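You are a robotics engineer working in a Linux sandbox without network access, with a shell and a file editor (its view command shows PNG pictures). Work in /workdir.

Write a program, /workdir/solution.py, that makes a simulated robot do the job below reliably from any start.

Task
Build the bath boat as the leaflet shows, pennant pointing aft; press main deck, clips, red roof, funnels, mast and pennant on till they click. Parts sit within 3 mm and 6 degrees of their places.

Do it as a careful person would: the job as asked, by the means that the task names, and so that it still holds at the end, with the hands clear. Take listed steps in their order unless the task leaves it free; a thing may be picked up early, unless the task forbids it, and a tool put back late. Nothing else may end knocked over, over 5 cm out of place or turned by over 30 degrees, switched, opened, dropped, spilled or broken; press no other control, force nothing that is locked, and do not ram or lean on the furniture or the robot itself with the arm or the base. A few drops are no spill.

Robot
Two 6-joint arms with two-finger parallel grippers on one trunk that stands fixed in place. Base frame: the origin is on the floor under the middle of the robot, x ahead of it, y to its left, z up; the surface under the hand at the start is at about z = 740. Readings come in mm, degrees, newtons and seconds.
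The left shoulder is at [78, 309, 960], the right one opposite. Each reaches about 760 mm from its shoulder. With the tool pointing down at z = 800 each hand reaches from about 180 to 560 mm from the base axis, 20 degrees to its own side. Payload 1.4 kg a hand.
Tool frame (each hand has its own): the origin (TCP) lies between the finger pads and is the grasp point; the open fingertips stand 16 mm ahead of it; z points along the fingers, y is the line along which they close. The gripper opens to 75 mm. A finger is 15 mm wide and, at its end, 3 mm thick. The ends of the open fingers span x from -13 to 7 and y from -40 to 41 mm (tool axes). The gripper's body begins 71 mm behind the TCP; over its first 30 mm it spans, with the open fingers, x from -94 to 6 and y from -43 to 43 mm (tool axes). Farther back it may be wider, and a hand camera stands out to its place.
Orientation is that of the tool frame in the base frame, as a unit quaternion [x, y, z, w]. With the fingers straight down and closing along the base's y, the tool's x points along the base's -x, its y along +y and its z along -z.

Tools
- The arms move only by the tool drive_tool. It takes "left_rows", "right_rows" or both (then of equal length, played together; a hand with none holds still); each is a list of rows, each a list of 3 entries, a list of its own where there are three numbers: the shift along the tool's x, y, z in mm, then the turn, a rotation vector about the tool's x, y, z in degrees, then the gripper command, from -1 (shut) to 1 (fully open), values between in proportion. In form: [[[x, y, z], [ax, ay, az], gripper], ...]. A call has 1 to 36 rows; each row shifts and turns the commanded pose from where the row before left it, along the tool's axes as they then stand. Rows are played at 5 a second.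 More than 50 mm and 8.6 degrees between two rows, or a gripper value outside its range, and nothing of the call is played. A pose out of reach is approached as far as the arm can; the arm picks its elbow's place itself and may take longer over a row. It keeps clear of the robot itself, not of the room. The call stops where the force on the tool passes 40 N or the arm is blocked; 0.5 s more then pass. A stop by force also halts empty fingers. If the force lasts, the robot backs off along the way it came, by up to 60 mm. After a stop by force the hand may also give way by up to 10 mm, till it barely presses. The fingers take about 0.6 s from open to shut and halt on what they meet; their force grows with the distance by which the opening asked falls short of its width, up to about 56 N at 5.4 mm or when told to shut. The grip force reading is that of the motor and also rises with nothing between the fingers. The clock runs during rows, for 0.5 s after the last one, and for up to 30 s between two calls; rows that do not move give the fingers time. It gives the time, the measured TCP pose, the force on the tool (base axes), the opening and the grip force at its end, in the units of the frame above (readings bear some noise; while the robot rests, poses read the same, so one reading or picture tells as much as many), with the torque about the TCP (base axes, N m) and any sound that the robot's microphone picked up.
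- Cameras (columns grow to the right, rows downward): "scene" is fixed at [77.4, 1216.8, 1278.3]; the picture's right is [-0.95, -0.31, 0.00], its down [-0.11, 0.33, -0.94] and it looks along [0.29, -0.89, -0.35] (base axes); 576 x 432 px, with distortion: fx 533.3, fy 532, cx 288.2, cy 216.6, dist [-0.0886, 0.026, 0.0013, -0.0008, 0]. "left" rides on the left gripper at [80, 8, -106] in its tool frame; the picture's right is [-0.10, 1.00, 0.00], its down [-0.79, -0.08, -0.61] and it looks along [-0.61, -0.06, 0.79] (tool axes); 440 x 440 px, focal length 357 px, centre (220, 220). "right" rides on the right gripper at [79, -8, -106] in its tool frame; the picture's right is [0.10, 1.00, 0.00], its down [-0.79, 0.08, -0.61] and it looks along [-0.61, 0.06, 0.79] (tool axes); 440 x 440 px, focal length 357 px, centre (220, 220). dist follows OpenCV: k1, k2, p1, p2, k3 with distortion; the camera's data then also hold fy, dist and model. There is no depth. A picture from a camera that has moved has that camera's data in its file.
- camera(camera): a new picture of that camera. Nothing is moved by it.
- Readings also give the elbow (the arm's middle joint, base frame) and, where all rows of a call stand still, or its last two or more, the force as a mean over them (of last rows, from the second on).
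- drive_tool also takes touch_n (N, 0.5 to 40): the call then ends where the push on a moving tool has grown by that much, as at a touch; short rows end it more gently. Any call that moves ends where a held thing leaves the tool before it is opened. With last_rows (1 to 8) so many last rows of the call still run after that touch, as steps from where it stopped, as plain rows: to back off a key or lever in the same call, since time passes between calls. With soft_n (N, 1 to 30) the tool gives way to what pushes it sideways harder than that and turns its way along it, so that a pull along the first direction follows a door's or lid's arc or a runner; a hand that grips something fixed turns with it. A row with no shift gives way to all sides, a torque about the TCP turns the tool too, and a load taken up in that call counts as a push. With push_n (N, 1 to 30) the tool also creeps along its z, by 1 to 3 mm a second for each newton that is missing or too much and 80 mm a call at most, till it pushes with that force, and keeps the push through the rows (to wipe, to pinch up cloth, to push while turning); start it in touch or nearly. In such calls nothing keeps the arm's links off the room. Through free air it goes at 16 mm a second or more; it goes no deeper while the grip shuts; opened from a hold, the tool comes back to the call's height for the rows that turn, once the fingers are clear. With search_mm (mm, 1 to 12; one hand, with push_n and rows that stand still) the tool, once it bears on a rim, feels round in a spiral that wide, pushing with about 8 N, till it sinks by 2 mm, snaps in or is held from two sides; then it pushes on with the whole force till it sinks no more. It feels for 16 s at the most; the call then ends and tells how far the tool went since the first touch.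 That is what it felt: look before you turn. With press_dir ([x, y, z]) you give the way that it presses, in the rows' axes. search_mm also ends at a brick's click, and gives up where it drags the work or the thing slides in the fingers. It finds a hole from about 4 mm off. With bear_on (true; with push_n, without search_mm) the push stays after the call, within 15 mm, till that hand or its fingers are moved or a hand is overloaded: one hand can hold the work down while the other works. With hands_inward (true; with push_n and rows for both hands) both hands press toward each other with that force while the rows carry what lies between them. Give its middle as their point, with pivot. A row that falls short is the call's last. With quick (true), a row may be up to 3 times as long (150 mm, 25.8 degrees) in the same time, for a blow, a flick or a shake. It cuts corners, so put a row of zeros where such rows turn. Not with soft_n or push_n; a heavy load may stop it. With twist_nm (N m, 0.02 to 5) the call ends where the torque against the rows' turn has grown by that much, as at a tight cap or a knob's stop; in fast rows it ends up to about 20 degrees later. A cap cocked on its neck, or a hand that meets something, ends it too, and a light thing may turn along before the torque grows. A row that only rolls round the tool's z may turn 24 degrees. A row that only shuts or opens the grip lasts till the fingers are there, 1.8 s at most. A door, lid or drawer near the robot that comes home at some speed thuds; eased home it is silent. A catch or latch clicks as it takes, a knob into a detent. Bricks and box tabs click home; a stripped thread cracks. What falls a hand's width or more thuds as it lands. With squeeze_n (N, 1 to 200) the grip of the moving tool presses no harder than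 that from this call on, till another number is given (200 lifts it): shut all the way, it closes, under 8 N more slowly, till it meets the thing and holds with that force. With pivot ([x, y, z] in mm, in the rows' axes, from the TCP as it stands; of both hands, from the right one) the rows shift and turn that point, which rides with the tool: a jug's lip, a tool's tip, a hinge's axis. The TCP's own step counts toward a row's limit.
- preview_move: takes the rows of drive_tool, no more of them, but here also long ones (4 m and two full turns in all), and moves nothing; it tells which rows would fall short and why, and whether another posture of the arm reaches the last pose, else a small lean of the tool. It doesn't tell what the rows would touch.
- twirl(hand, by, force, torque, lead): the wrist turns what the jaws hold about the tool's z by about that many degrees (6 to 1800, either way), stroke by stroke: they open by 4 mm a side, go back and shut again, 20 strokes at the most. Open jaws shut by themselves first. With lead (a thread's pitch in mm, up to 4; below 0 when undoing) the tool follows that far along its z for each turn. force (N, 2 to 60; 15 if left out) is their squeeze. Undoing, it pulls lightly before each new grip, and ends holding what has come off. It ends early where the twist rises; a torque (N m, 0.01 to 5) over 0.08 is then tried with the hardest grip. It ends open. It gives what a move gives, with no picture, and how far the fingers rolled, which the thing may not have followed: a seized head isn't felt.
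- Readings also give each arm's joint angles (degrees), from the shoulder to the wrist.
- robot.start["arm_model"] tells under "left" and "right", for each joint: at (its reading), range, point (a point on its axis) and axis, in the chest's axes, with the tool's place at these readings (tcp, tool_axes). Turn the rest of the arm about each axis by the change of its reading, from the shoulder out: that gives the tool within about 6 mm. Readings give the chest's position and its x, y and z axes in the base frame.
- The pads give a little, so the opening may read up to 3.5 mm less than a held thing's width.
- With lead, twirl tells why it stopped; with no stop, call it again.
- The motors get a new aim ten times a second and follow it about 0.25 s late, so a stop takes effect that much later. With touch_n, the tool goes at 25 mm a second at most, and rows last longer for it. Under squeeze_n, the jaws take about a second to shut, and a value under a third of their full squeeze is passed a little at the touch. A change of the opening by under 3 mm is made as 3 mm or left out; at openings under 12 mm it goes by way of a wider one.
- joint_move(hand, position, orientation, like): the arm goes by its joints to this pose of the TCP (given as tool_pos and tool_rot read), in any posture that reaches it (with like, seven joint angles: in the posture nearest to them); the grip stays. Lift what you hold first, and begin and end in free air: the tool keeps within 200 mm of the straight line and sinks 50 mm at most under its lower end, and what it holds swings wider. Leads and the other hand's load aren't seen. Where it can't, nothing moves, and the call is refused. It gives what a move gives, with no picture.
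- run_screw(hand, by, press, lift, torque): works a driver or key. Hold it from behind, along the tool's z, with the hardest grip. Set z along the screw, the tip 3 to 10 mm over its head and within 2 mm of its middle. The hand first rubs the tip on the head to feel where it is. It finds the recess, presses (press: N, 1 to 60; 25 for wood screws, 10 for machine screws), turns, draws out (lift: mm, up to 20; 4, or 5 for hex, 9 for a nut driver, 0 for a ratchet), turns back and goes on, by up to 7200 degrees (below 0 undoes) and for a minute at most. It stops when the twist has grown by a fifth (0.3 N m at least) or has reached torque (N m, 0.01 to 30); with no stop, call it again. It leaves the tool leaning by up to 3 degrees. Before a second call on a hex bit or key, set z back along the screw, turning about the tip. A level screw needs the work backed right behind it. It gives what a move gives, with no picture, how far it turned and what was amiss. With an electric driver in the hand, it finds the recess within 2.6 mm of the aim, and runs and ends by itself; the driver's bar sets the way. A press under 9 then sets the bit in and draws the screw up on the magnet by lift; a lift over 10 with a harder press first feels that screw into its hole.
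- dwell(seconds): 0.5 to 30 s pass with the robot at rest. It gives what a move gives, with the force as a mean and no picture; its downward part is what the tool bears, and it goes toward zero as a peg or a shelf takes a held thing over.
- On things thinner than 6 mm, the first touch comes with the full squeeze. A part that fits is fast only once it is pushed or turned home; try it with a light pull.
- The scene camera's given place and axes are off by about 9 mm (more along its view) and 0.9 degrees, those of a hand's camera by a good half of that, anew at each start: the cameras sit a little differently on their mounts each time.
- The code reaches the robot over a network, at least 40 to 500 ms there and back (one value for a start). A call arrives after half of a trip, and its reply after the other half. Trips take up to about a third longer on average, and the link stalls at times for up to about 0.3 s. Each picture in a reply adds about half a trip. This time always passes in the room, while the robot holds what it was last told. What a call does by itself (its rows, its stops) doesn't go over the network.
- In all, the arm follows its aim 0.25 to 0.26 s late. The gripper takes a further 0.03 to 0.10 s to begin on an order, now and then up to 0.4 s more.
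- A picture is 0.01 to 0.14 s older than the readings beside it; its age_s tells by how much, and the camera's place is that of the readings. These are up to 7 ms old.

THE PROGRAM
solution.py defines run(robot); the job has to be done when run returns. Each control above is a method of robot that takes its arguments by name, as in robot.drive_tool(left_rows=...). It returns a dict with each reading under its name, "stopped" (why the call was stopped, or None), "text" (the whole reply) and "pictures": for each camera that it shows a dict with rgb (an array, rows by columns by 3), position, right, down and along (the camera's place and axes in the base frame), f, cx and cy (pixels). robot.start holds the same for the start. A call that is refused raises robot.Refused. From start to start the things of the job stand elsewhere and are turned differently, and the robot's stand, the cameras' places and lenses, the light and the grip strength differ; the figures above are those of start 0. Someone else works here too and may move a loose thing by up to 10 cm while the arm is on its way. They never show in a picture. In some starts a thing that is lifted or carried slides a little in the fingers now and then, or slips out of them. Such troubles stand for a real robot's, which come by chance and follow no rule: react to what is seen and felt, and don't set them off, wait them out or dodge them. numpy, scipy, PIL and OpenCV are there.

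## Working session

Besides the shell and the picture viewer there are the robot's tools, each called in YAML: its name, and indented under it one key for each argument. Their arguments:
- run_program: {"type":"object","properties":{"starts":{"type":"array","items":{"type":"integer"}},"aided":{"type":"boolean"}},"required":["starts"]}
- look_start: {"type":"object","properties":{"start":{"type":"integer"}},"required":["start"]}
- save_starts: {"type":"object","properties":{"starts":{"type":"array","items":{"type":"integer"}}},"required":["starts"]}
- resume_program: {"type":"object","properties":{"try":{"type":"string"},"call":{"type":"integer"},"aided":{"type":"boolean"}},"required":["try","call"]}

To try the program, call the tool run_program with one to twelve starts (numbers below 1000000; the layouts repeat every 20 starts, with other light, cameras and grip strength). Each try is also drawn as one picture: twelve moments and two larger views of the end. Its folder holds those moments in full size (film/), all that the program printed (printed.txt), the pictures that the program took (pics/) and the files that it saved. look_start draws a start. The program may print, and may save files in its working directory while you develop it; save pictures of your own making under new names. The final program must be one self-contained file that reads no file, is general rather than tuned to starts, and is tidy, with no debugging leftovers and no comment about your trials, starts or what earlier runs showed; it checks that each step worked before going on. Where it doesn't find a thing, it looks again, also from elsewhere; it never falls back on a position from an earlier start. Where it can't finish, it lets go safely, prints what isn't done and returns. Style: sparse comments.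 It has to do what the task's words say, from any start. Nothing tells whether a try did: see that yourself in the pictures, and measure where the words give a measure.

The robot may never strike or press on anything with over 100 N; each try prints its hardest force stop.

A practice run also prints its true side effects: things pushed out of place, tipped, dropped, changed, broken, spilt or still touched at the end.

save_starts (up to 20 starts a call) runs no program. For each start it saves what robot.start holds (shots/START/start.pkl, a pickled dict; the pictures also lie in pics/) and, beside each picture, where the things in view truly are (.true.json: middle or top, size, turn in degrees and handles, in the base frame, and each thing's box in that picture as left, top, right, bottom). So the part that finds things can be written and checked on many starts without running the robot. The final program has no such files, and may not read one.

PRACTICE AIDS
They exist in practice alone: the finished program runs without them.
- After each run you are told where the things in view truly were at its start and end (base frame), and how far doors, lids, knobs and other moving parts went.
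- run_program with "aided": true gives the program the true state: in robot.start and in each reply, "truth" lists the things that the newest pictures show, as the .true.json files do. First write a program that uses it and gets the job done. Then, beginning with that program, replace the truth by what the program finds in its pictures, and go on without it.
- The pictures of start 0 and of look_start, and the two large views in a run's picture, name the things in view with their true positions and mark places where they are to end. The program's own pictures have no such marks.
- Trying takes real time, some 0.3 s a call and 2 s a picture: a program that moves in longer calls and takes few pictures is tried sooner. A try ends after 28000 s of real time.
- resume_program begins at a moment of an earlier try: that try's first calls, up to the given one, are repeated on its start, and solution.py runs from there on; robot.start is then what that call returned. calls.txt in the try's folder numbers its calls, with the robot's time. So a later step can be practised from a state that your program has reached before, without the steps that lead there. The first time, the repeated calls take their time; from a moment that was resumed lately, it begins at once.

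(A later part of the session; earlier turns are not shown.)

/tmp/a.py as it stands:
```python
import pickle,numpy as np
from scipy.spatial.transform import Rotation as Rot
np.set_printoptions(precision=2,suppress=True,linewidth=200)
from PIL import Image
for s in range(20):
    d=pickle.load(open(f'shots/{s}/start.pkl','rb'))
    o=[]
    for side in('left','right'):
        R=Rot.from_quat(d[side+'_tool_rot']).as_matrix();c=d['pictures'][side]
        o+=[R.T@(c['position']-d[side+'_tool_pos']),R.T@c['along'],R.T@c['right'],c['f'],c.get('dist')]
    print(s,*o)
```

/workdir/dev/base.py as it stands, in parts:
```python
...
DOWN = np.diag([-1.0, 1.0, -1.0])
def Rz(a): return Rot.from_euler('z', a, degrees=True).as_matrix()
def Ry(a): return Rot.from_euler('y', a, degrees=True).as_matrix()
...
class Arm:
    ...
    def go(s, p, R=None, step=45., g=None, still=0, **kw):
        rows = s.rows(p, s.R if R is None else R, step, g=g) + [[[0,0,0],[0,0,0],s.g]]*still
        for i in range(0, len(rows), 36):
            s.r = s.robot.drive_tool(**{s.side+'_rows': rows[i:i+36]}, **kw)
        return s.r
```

View /tmp/m.png

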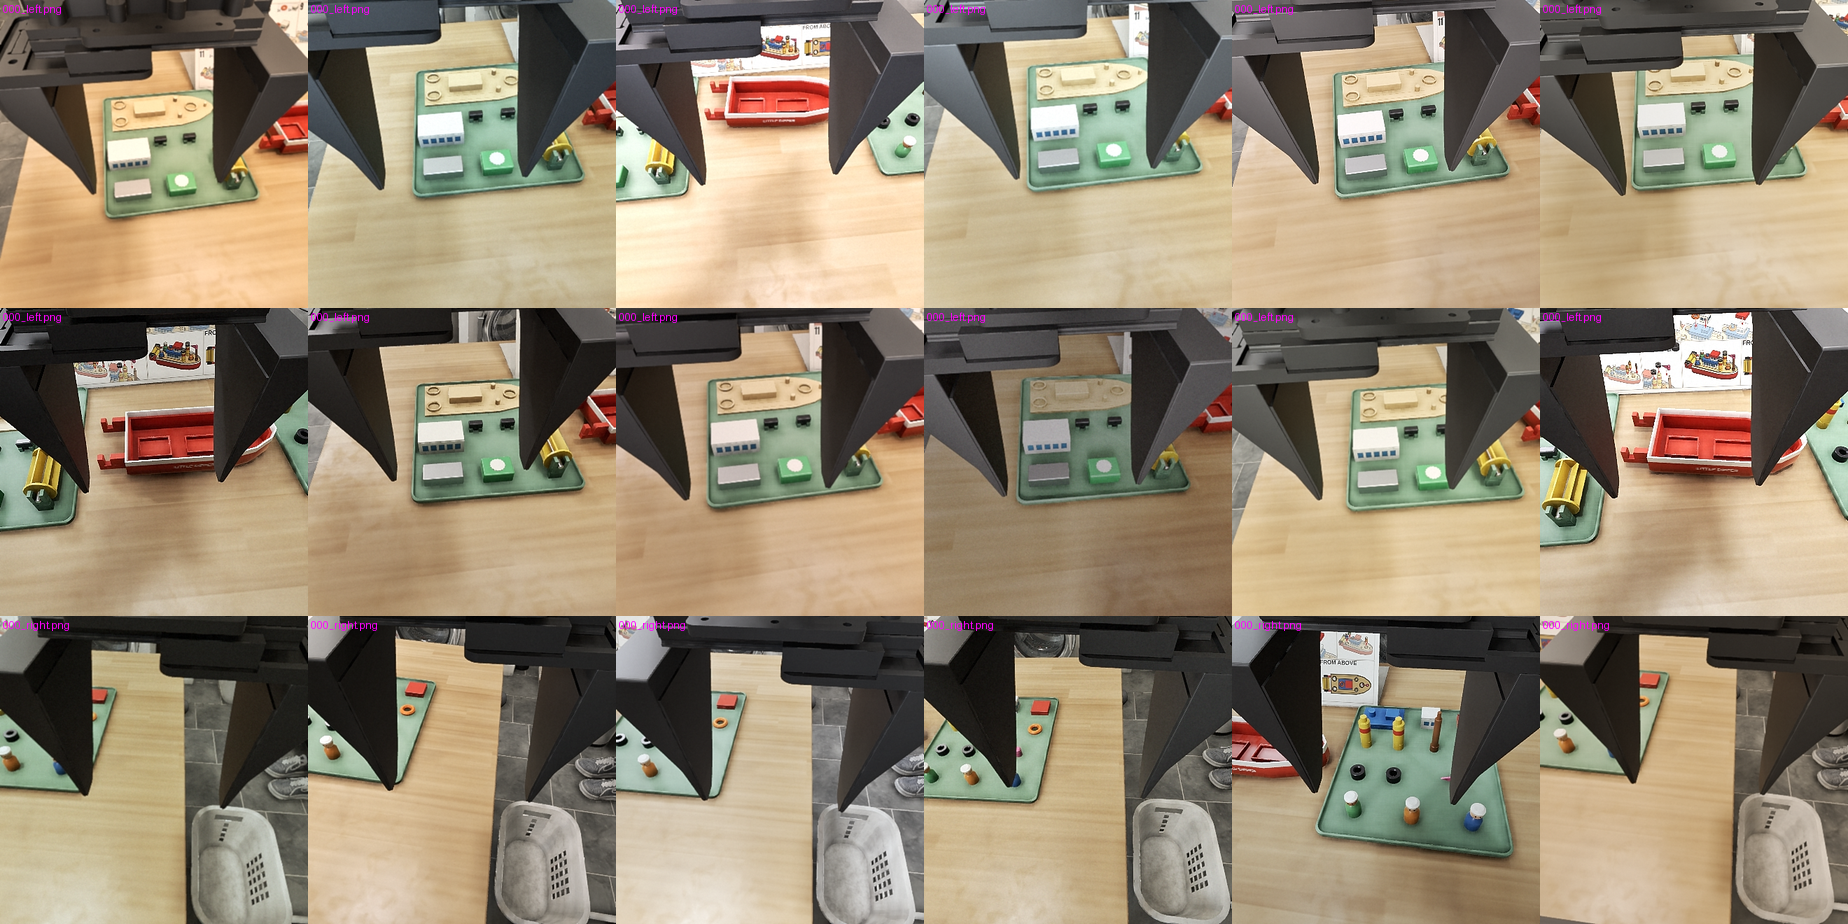

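```bash
cd /workdir; cat >> dev/base.py <<'E'
def reach(side, p, R):
    """margin to full stretch (mm) and j5, j7"""
    b = np.array([60., 300. if side == 'left' else -300., 960.])
    C = np.asarray(p) + R @ [-44, 0, -166.5] - b
    a = np.arctan2(C[1], C[0]); e = np.array([np.cos(a), np.sin(a), 0]); n = np.array([-e[1], e[0], 0])
    z = R[:, 2] - n*(n @ R[:, 2]); z /= np.linalg.norm(z)
    W = C - 73.8*z - 20*e
    d = np.linalg.norm(W)
    l1, l2 = 264., 252.3
    x6 = np.cross(n, z)
    j7 = np.degrees(np.arctan2(np.cross(x6, R[:, 0]) @ R[:, 2], x6 @ R[:, 0]))
    if d > l1 + l2: return l1 + l2 - d, 0, j7
    el = np.degrees(np.arctan2(W[2], W @ e) - np.arccos((l2*l2 + d*d - l1*l1)/(2*l2*d)))
    j5 = el - np.degrees(np.arctan2(z[2], z @ e))
    return l1 + l2 - d, j5, j7
def ok(side, p, R):
    m, j5, j7 = reach(side, p, R)
    return m > 6 and abs(j5) < 86 and abs(j7) < 115
LOG = []
def shot(robot, A, tag, cam=None):
    cam = cam or A.side
    r = robot.camera(camera=cam)
    LOG.append(dict(tag=tag, cam=cam, pic=r['pictures'][cam], truth=r.get('truth'), rd={k: v for k, v in A.r.items() if k not in ('pictures', 'text', 'truth')}))
    return r
def dump():
    pickle.dump(LOG, open('log.pkl', 'wb'))
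E
cat dev/base.py > /tmp/a.py; cat >> /tmp/a.py <<'E'
d=pickle.load(open('shots/0/start.pkl','rb'))
for s in('left','right'):
    m=d['arm_model'][s];P=np.array(m['point']);print(np.linalg.norm(P[3]-P[1]),np.linalg.norm(P[4]-P[3]))
    print(reach(s,d[s+'_tool_pos'],Rot.from_quat(d[s+'_tool_rot']).as_matrix()),d[s+'_joint angles'])
print(reach('left',[499.5, 49.4, 959.6],Ry(-40)@DOWN),reach('left',[659.4, 193.3, 999.8],Ry(-44)@DOWN),reach('left',[401.1, 198.6, 1001.1],DOWN))
E
python3 /tmp/a.py
cat dev/base.py > solution.py; cat >> solution.py <<'E'
def run(robot):
    T = dict(left=[('ballast', 423, 450, 765), ('motor', 423, 365, 768), ('wheel', 450, 272, 802), ('clipa', 530, 325, 765), ('clipb', 530, 385, 765), ('cabin', 500, 450, 776),
                   ('deckaft', 627, 440, 766), ('deckmid', 627, 363, 766), ('deckbow', 627, 290, 766), ('stern', 522, 170, 784), ('hull', 522, 70, 784)],
             right=[('bow', 522, -40, 784), ('green', 423, -160, 789), ('blue', 423, -330, 789), ('pennant', 495, -285, 765), ('crown', 495, -180, 759), ('funnel', 570, -180, 815),
                    ('mast', 570, -275, 825), ('ring', 570, -340, 770), ('roof', 645, -340, 780), ('house', 645, -265, 790), ('sun', 645, -170, 790)])
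    for side in ('left', 'right'):
        A = Arm(robot, side)
        p0, R0 = A.p.copy(), A.R.copy()
        for g in (0.33, -0.33, -1, 1):
            A.go(A.p, g=g, still=3); shot(robot, A, 'grip')
        for name, x, y, top in T[side]:
            done = 0
            for yaw in (-55, 0, 55):
                for tilt in (0, 10, 20, 30, 40):
                    R = Rz(yaw) @ Ry(-tilt) @ DOWN
                    z = max(top + 35, 860 if side == 'right' and x > 540 else 830 if side == 'right' or name in ('stern', 'hull') else 825)
                    if tilt >= 20 and side == 'right': z = max(z, 870)
                    cam = R @ [80, 0, -106.]
                    dirn = R @ np.array([-0.45, 0, 0.89])
                    c = np.array([x, y, top - 10.]) - dirn*((z + cam[2] - top + 10)/-dirn[2])
                    p = c - cam
                    if ok(side, p, R):
                        if done == 0: A.go([A.p[0], A.p[1], max(A.p[2], 880)]); A.go([p[0], p[1], 880], R)
                        r = A.go(p, R, step=30)
                        print(name, yaw, tilt, p.round(), (r[side+'_tool_pos'] - p).round(1), r['stopped'])
                        shot(robot, A, name); done += 1
                        break
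        A.go([A.p[0], A.p[1], 900]); A.go(p0, R0)
    dump()
E
```

```text
264.0507526972798 252.22993478173836
(np.float64(112.34655650171493), np.float64(97.09754362479211), np.float64(26.33393012795984)) [-26.4, 5.6, 0.0, 90.8, 83.4, 90.4, -26.3]
263.98566248946173 252.27187714844473
(np.float64(149.24650325062407), np.float64(86.08019598069895), np.float64(-40.165761619851445)) [-40.3, 4.1, 0.0, 103.2, 72.3, 90.5, -40.1]
(np.float64(77.66431142709553), np.float64(52.16486001182037), np.float64(-27.665765595305)) (np.float64(-0.42076364032982383), 0, np.float64(-8.470415349568245)) (np.float64(44.87568067748771), np.float64(101.99746678960005), np.float64(-14.751618327600367))
```

run_program:
  starts: [3]
  aided: true

```text
start 3: the program ran to its end; ended at 217 s after 188 calls; force stops 0; side effects: none; picture: runs/005_start3/film.png
truly, at the start (base frame, mm): boat hull middle [534.0, 57.0, 762.0], turned -90.0 degrees; ballast weight middle [423.0, 450.0, 755.0], turned -90.0 degrees; clockwork motor middle [423.0, 365.0, 757.0], turned -90.0 degrees; paddle wheel middle [450.0, 272.0, 775.0], turned -90.0 degrees; saloon cabin middle [500.0, 450.0, 760.0], turned -90.0 degrees; sun deck middle [645.0, -170.0, 757.0], turned -90.0 degrees; wheelhouse middle [645.0, -265.0, 758.0], turned -90.0 degrees; life ring middle [570.0, -340.0, 749.0], turned -90.0 degrees; funnel crown middle [495.0, -150.0, 752.0], turned -90.0 degrees; funnel crown middle [495.0, -210.0, 752.0], turned -90.0 degrees; blue sailor middle [423.0, -330.0, 767.0], turned -90.0 degrees; green sailor middle [423.0, -160.0, 767.0], turned -90.0 degrees; orange sailor middle [423.0, -245.0, 767.0], turned -90.0 degrees; boat deck middle [627.0, 363.0, 755.0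], turned -90.0 degrees; axle clip middle [530.0, 385.0, 756.0], turned -90.0 degrees; axle clip middle [530.0, 325.0, 756.0], turned -90.0 degrees
truly, at the end (base frame, mm): boat hull middle [534.0, 57.0, 762.0], turned -90.0 degrees; ballast weight middle [423.0, 450.0, 755.0], turned -90.0 degrees; clockwork motor middle [423.0, 365.0, 757.0], turned -90.0 degrees; paddle wheel middle [450.0, 272.0, 775.0], turned -90.0 degrees; saloon cabin middle [500.0, 450.0, 760.0], turned -90.0 degrees; sun deck middle [645.0, -170.0, 757.0], turned -90.0 degrees; wheelhouse middle [645.0, -265.0, 758.0], turned -90.0 degrees; life ring middle [570.0, -340.0, 749.0], turned -90.0 degrees; funnel crown middle [495.0, -150.0, 752.0], turned -90.0 degrees; funnel crown middle [495.0, -210.0, 752.0], turned -90.0 degrees; blue sailor middle [423.0, -330.0, 767.0], turned -90.0 degrees; green sailor middle [423.0, -160.0, 767.0], turned -90.0 degrees; orange sailor middle [423.0, -245.0, 767.0], turned -90.0 degrees; boat deck middle [627.0, 363.0, 755.0], turned -90.0 degrees; axle clip middle [530.0, 385.0, 756.0], turned -90.0 degrees; axle clip middle [530.0, 325.0, 756.0], turned -90.0 degrees
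pb 55 0 [525. 378. 825.] [0.3 0.6 0.6] None
cabin -55 0 [498. 453. 825.] [ 0.8 -1.1  1.6] None
cabin 0 0 [497. 450. 825.] [1.4 0.  0.4] None
cabin 55 0 [498. 447. 825.] [-0.8 -0.5 -1.2] None
deckaft 0 20 [588. 440. 825.] [-0.4 -0.1  0.3] None
deckaft 55 30 [591. 389. 825.] [-0.5 -0.5  0.3] None
deckmid -55 30 [591. 414. 825.] [-0.6  0.4  0. ] None
deckmid 0 20 [588. 363. 825.] [ 2.1 -0.2  0.7] None
deckmid 55 30 [591. 312. 825.] [ 3.2 -1.   1.6] None
deckbow -55 30 [591. 341. 825.] [ 1.7 -0.7  0.6] None
deckbow 0 20 [588. 290. 825.] [ 5.2 -0.8  1.1] None
deckbow 55 30 [591. 239. 825.] [ 5.6 -1.8  1.3] None
stern -55 10 [515. 180. 830.] [ 8.  -2.1  2. ] None
stern 0 10 [510. 170. 830.] [ 6.7 -2.5  1. ] None
stern 55 0 [521. 168. 830.] [ 7.7 -2.5  2.2] None
hull -55 10 [515.  80. 830.] [ 5.7 51.4  1.5] None
hull 0 10 [510.  70. 830.] [19.5 52.8  2.3] None
bow 0 20 [454. -40. 870.] [-1.3 -1.2  2. ] None
bow 55 20 [483. -96. 870.] [0.3 0.7 0.1] None
green -55 0 [ 423. -161.  830.] [1.4 0.9 1.5] None
green 0 0 [ 424. -160.  830.] [ 0.9 -0.2 -0.4] None
green 55 0 [ 423. -159.  830.] [ 0.1 -0.1 -0.7] None
blue -55 0 [ 423. -331.  830.] [-1.2  0.1 -0.7] None
blue 0 0 [ 424. -330.  830.] [-0.2  0.8 -0.7] None
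blue 55 0 [ 423. -329.  830.] [-0.9  0.2 -0.1] None
pennant -55 0 [ 488. -276.  830.] [ 0.6 -0.3  1. ] None
pennant 0 0 [ 483. -285.  830.] [ 1.   0.3 -1.1] None
pennant 55 0 [ 488. -294.  830.] [-1.3  0.1 -1.1] None
crown -55 0 [ 487. -168.  830.] [-0.6 -0.4  0.1] None
crown 0 0 [ 480. -180.  830.] [-0.   0.4 -0.6] None
crown 55 0 [ 487. -192.  830.] [-0.5 -0.1 -1.3] None
funnel -55 30 [ 538. -134.  870.] [-1.2 -0.2 -1.5] None
funnel 0 20 [ 535. -180.  870.] [-0.1 -0.4 -1.9] None
funnel 55 20 [ 550. -209.  870.] [0.2 0.7 0.2] None
mast -55 20 [ 556. -255.  870.] [-1.3  0.6 -0.8] None
mast 0 20 [ 546. -275.  870.] [-0.5 -0.2 -1.6] None
mast 55 20 [ 556. -295.  870.] [ 0.5  0.9 -0.1] None
ring -55 10 [ 544. -303.  860.] [-1.   0.6 -1. ] None
ring 0 10 [ 525. -340.  860.] [-0.7  0.2 -1.1] None
ring 55 10 [ 544. -377.  860.] [ 0.3 -0.6 -0.7] None
roof -55 30 [ 582. -250.  870.] [-1.   0.6  0.2] None
roof 0 20 [ 573. -340.  870.] [ 0.9 -0.1 -1.1] None
roof 55 40 [ 545. -482.  870.] [ 0.4  0.2 -0.2] None
house -55 40 [ 559. -142.  870.] [ 0.2  1.7 -1.3] None
house 0 20 [ 584. -265.  870.] [ 1.   1.  -0.4] None
house 55 30 [ 591. -342.  870.] [ 0.5 -0.4 -1.3] None
sun 0 20 [ 584. -170.  870.] [-0.8  0.4 -1.6] None
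sun 55 30 [ 591. -247.  870.] [-0.4 -0.5 -1.2] None
```

```bash
cd /workdir; sed -i 's/abs(j5) < 86/-72 < j5 < 100/' dev/base.py; ls runs/005_start3 | head; cat > dev/lm.py <<'E'
import sys,pickle,numpy as np
from PIL import Image, ImageDraw
# lm.py log out scale cols idx...   (rotated upright, cropped)
L=pickle.load(open(sys.argv[1],'rb')); out=sys.argv[2]; sc=float(sys.argv[3]); cols=int(sys.argv[4])
idx=[]
for a in sys.argv[5:]:
    if '-' in a: b,c=a.split('-'); idx+=range(int(b),int(c)+1)
    else: idx.append(int(a))
ims=[]
for i in idx:
    im=Image.fromarray(L[i]['pic']['rgb'])
    if L[i]['cam']!='scene': im=im.rotate(180)
    im=im.resize((int(im.size[0]*sc),int(im.size[1]*sc)),Image.LANCZOS)
    ImageDraw.Draw(im).text((3,3),f"{i} {L[i]['tag']}",fill=(255,0,255)); ims.append(im)
w=max(i.size[0] for i in ims);h=max(i.size[1] for i in ims)
W=Image.new('RGB',(w*min(cols,len(ims)),h*((len(ims)+cols-1)//cols)))
for k,i in enumerate(ims): W.paste(i,((k%cols)*w,(k//cols)*h))
W.save(out)
E
python3 -c "
import pickle
L=pickle.load(open('runs/005_start3/log.pkl','rb'));print([(i,l['tag']) for i,l in enumerate(L)])"; python3 dev/lm.py runs/005_start3/log.pkl /tmp/m.png 1 4 0 1 2 4 5 8 10 11 12 13 14 15
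```

```text
calls.txt
film
film.png
log.pkl
pics
printed.txt
solution.py
[(0, 'grip'), (1, 'grip'), (2, 'grip'), (3, 'grip'), (4, 'ballast'), (5, 'ballast'), (6, 'ballast'), (7, 'motor'), (8, 'motor'), (9, 'motor'), (10, 'wheel'), (11, 'wheel'), (12, 'wheel'), (13, 'clipa'), (14, 'clipa'), (15, 'clipa'), (16, 'clipb'), (17, 'clipb'), (18, 'clipb'), (19, 'cabin'), (20, 'cabin'), (21, 'cabin'), (22, 'deckaft'), (23, 'deckaft'), (24, 'deckmid'), (25, 'deckmid'), (26, 'deckmid'), (27, 'deckbow'), (28, 'deckbow'), (29, 'deckbow'), (30, 'stern'), (31, 'stern'), (32, 'stern'), (33, 'hull'), (34, 'hull'), (35, 'grip'), (36, 'grip'), (37, 'grip'), (38, 'grip'), (39, 'bow'), (40, 'bow'), (41, 'green'), (42, 'green'), (43, 'green'), (44, 'blue'), (45, 'blue'), (46, 'blue'), (47, 'pennant'), (48, 'pennant'), (49, 'pennant'), (50, 'crown'), (51, 'crown'), (52, 'crown'), (53, 'funnel'), (54, 'funnel'), (55, 'funnel'), (56, 'mast'), (57, 'mast'), (58, 'mast'), (59, 'ring'), (60, 'ring'), (61, 'ring'), (62, 'roof'), (63, 'roof'), (64, 'roof'), (65, 'house'), (66, 'house'), (67, 'house'), (68, 'sun'), (69, 'sun')]
```

View /tmp/m.png

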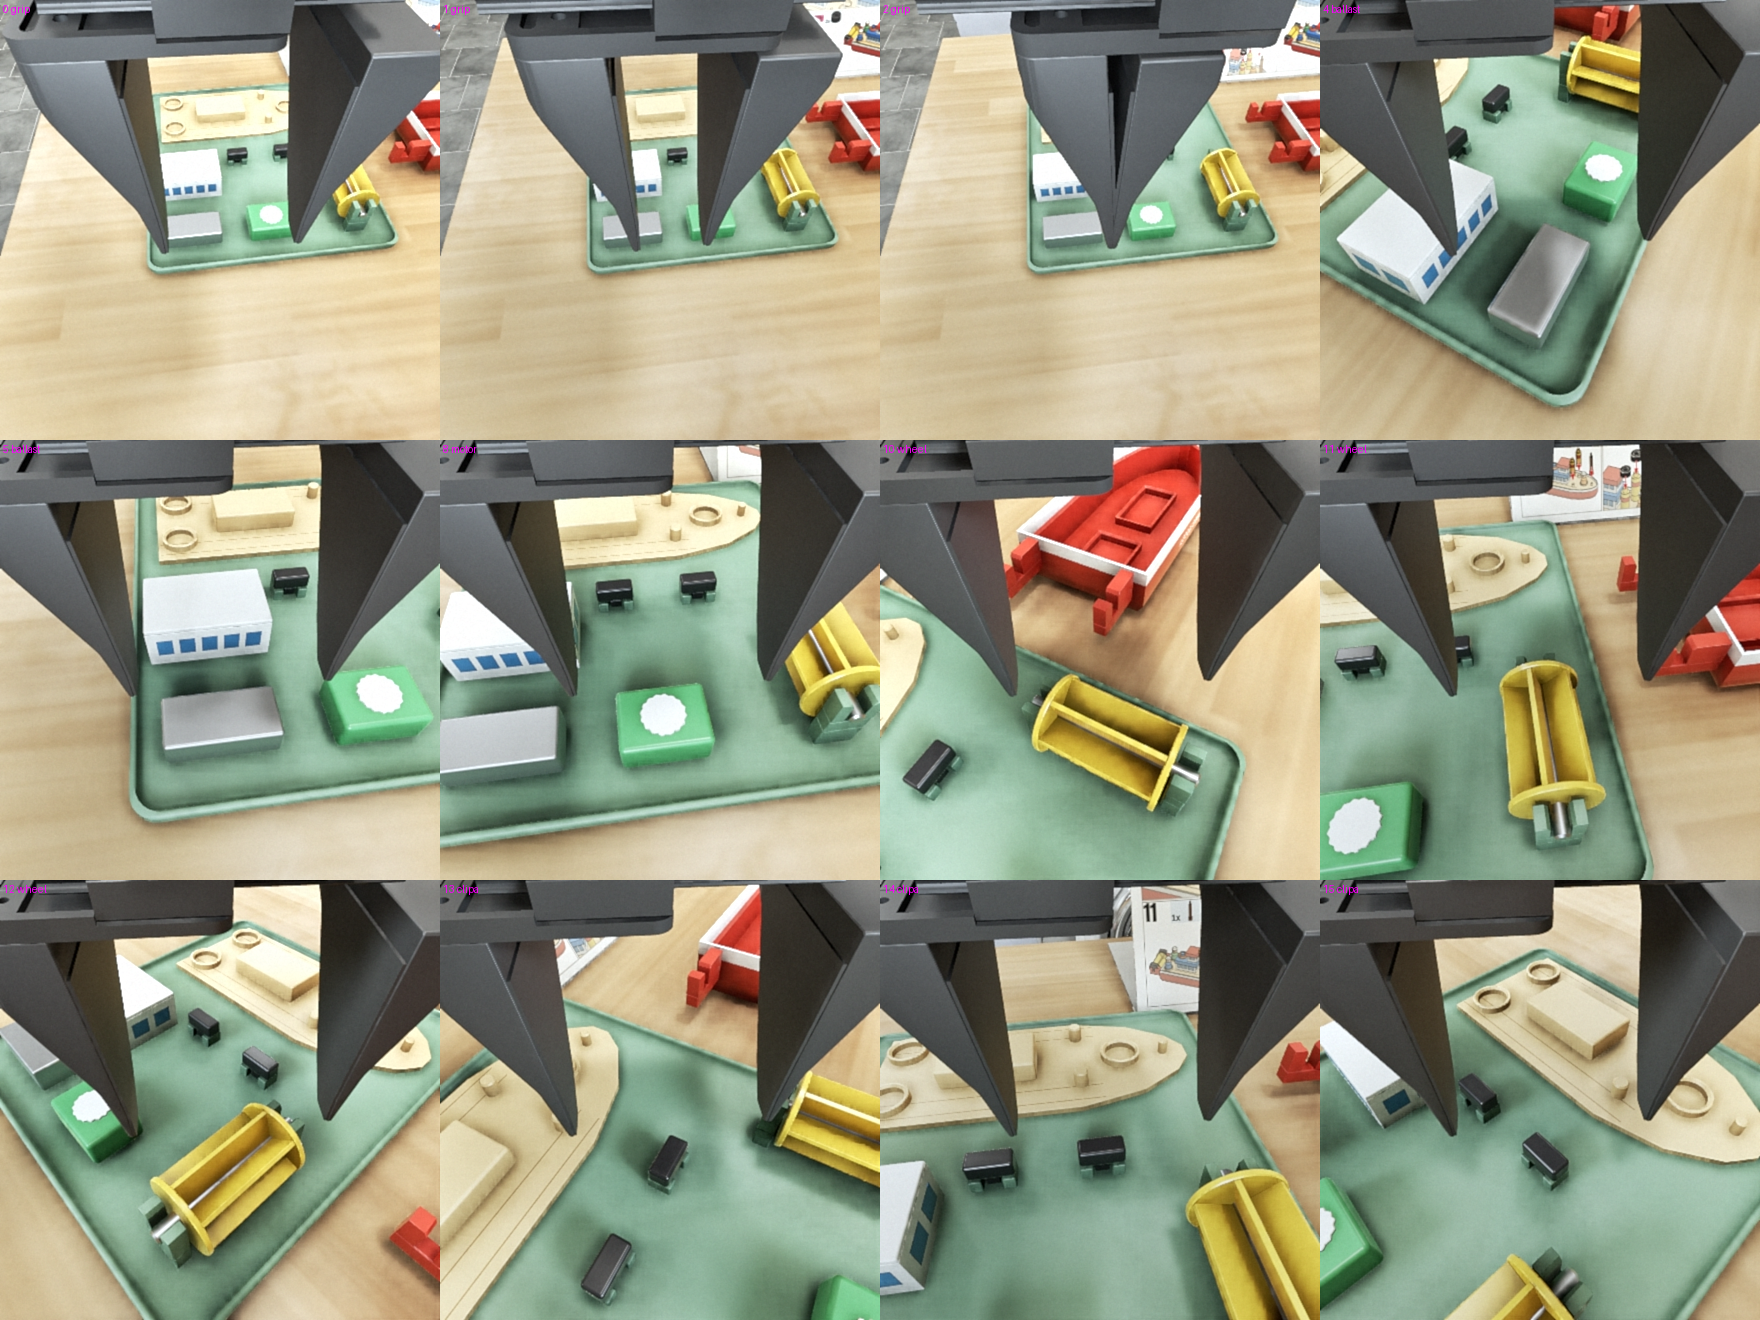

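```bash
cd /workdir; python3 dev/lm.py runs/005_start3/log.pkl /tmp/m.png 1 4 22 25 26 28 30 31 32 34 39 42 47 48;  python3 dev/lm.py runs/005_start3/log.pkl /tmp/m2.png 1 4 49 51 53 54 55 57 60 63 66 67 68 69
```

```text
(no output)
```

View /tmp/m.png

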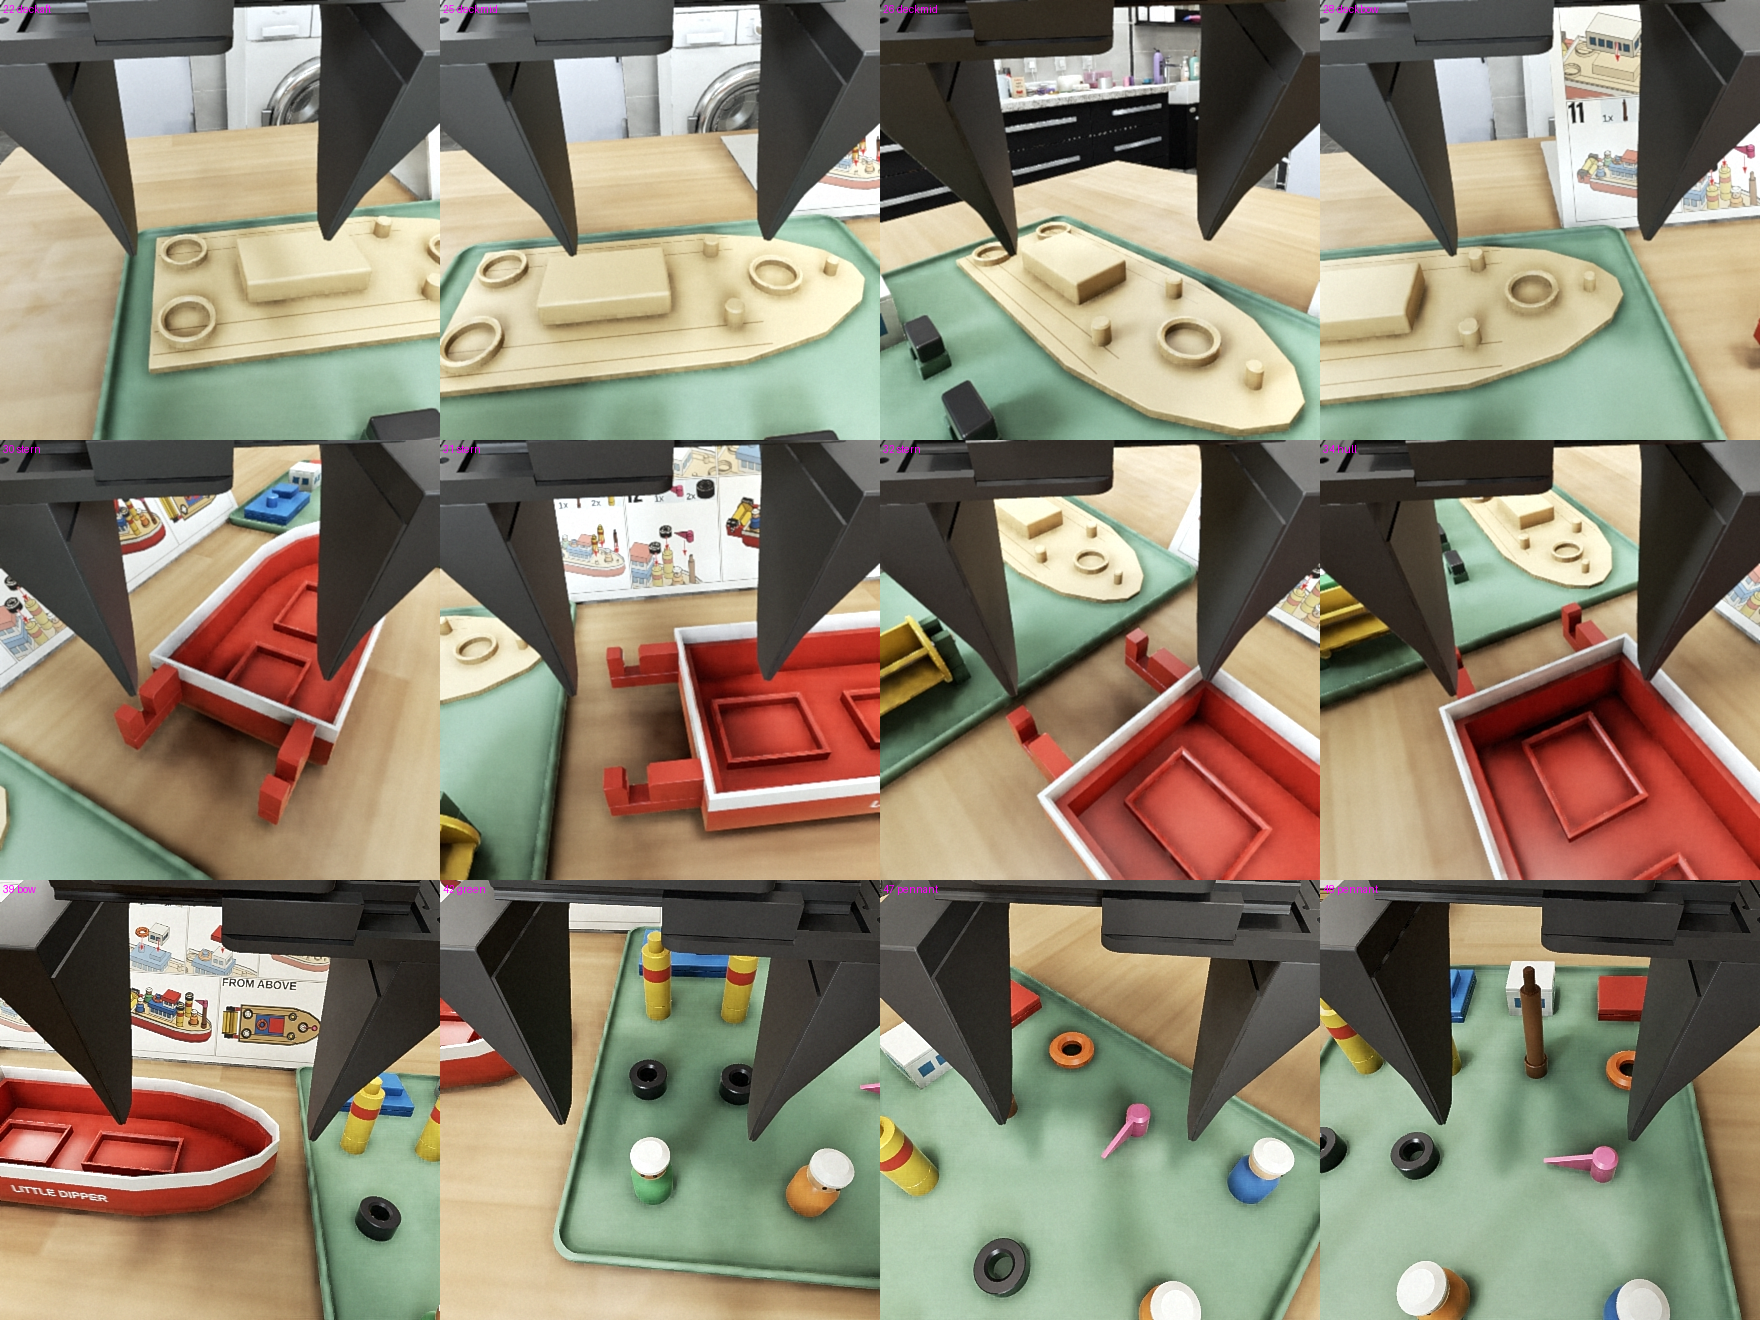

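View /tmp/m2.png

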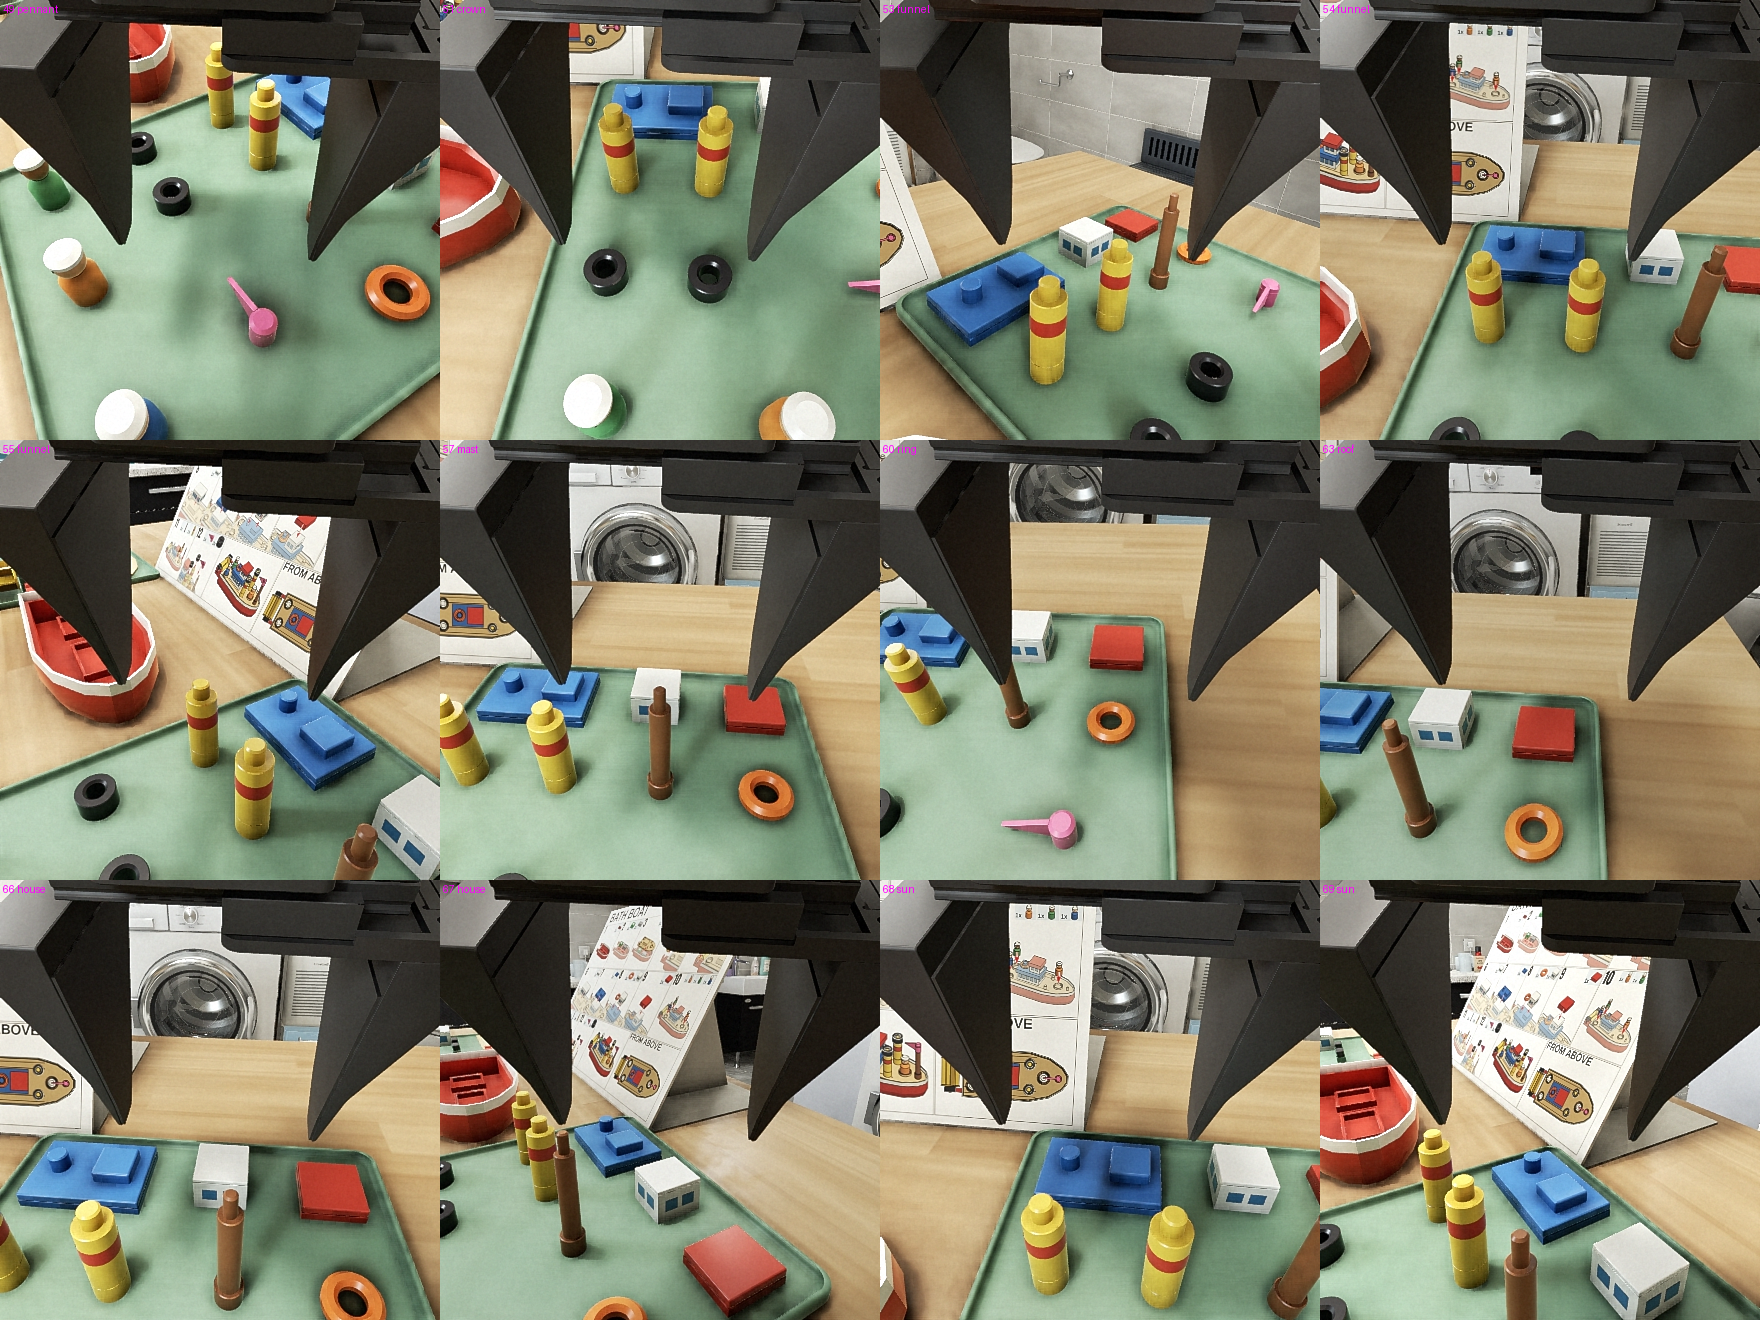

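```bash
cd /workdir; cat > dev/crop.py <<'E'
import sys,pickle,numpy as np
from PIL import Image, ImageDraw
# crop.py log out size cols  i,cx,cy,half ...   (upright coordinates)
L=pickle.load(open(sys.argv[1],'rb')); out=sys.argv[2]; S=int(sys.argv[3]); cols=int(sys.argv[4])
ims=[]
for a in sys.argv[5:]:
    i,x,y,h=[int(v) for v in a.split(',')]
    im=Image.fromarray(L[i]['pic']['rgb'])
    if L[i]['cam']!='scene': im=im.rotate(180)
    im=im.crop((x-h,y-h,x+h,y+h)).resize((S,S),Image.BICUBIC)
    ImageDraw.Draw(im).text((3,3),a,fill=(255,0,255)); ims.append(im)
W=Image.new('RGB',(S*min(cols,len(ims)),S*((len(ims)+cols-1)//cols)))
for k,i in enumerate(ims): W.paste(i,((k%cols)*S,(k//cols)*S))
W.save(out)
E
python3 dev/crop.py runs/005_start3/log.pkl /tmp/m.png 400 4 10,240,305,100 11,230,315,100 13,228,282,40 14,222,282,40 26,68,380,65 31,215,290,85 42,210,290,50 43,220,300,55 60,160,385,50 49,255,315,50 60,232,283,35 67,355,390,60
python3 - <<'E'
import json,collections
S=collections.defaultdict(set)
for s in range(20):
    for c in('scene','left','right'):
        for t in json.load(open(f'/workdir/shots/{s}/pics/000_{c}.true.json'))['things']: S[t['name']].add((tuple(t['size']),tuple(t['foot_top_z'])))
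for k,v in S.items(): print(k,v)
E
```

```text
boat hull {((283.0, 110.0, 44.0), (740.0, 784.0))}
ballast weight {((62.0, 30.0, 20.0), (745.0, 765.0))}
clockwork motor {((48.0, 36.0, 24.0), (745.0, 768.0))}
paddle wheel {((44.0, 44.0, 94.0), (748.0, 802.0))}
saloon cabin {((76.0, 48.0, 31.0), (745.0, 776.0))}
sun deck {((83.0, 55.0, 25.0), (745.0, 770.0))}
wheelhouse {((35.0, 35.0, 27.0), (745.0, 772.0))}
life ring {((32.0, 32.0, 9.0), (745.0, 754.0))}
funnel crown {((25.0, 25.0, 14.0), (745.0, 759.0))}
blue sailor {((22.0, 22.0, 44.0), (745.0, 789.0))}
green sailor {((22.0, 22.0, 44.0), (745.0, 789.0))}
orange sailor {((22.0, 22.0, 44.0), (745.0, 789.0))}
boat deck {((233.0, 102.0, 21.0), (745.0, 766.0))}
axle clip {((26.0, 12.0, 18.0), (747.0, 765.0))}
wheelhouse roof {((42.0, 42.0, 12.0), (745.0, 757.0))}
```

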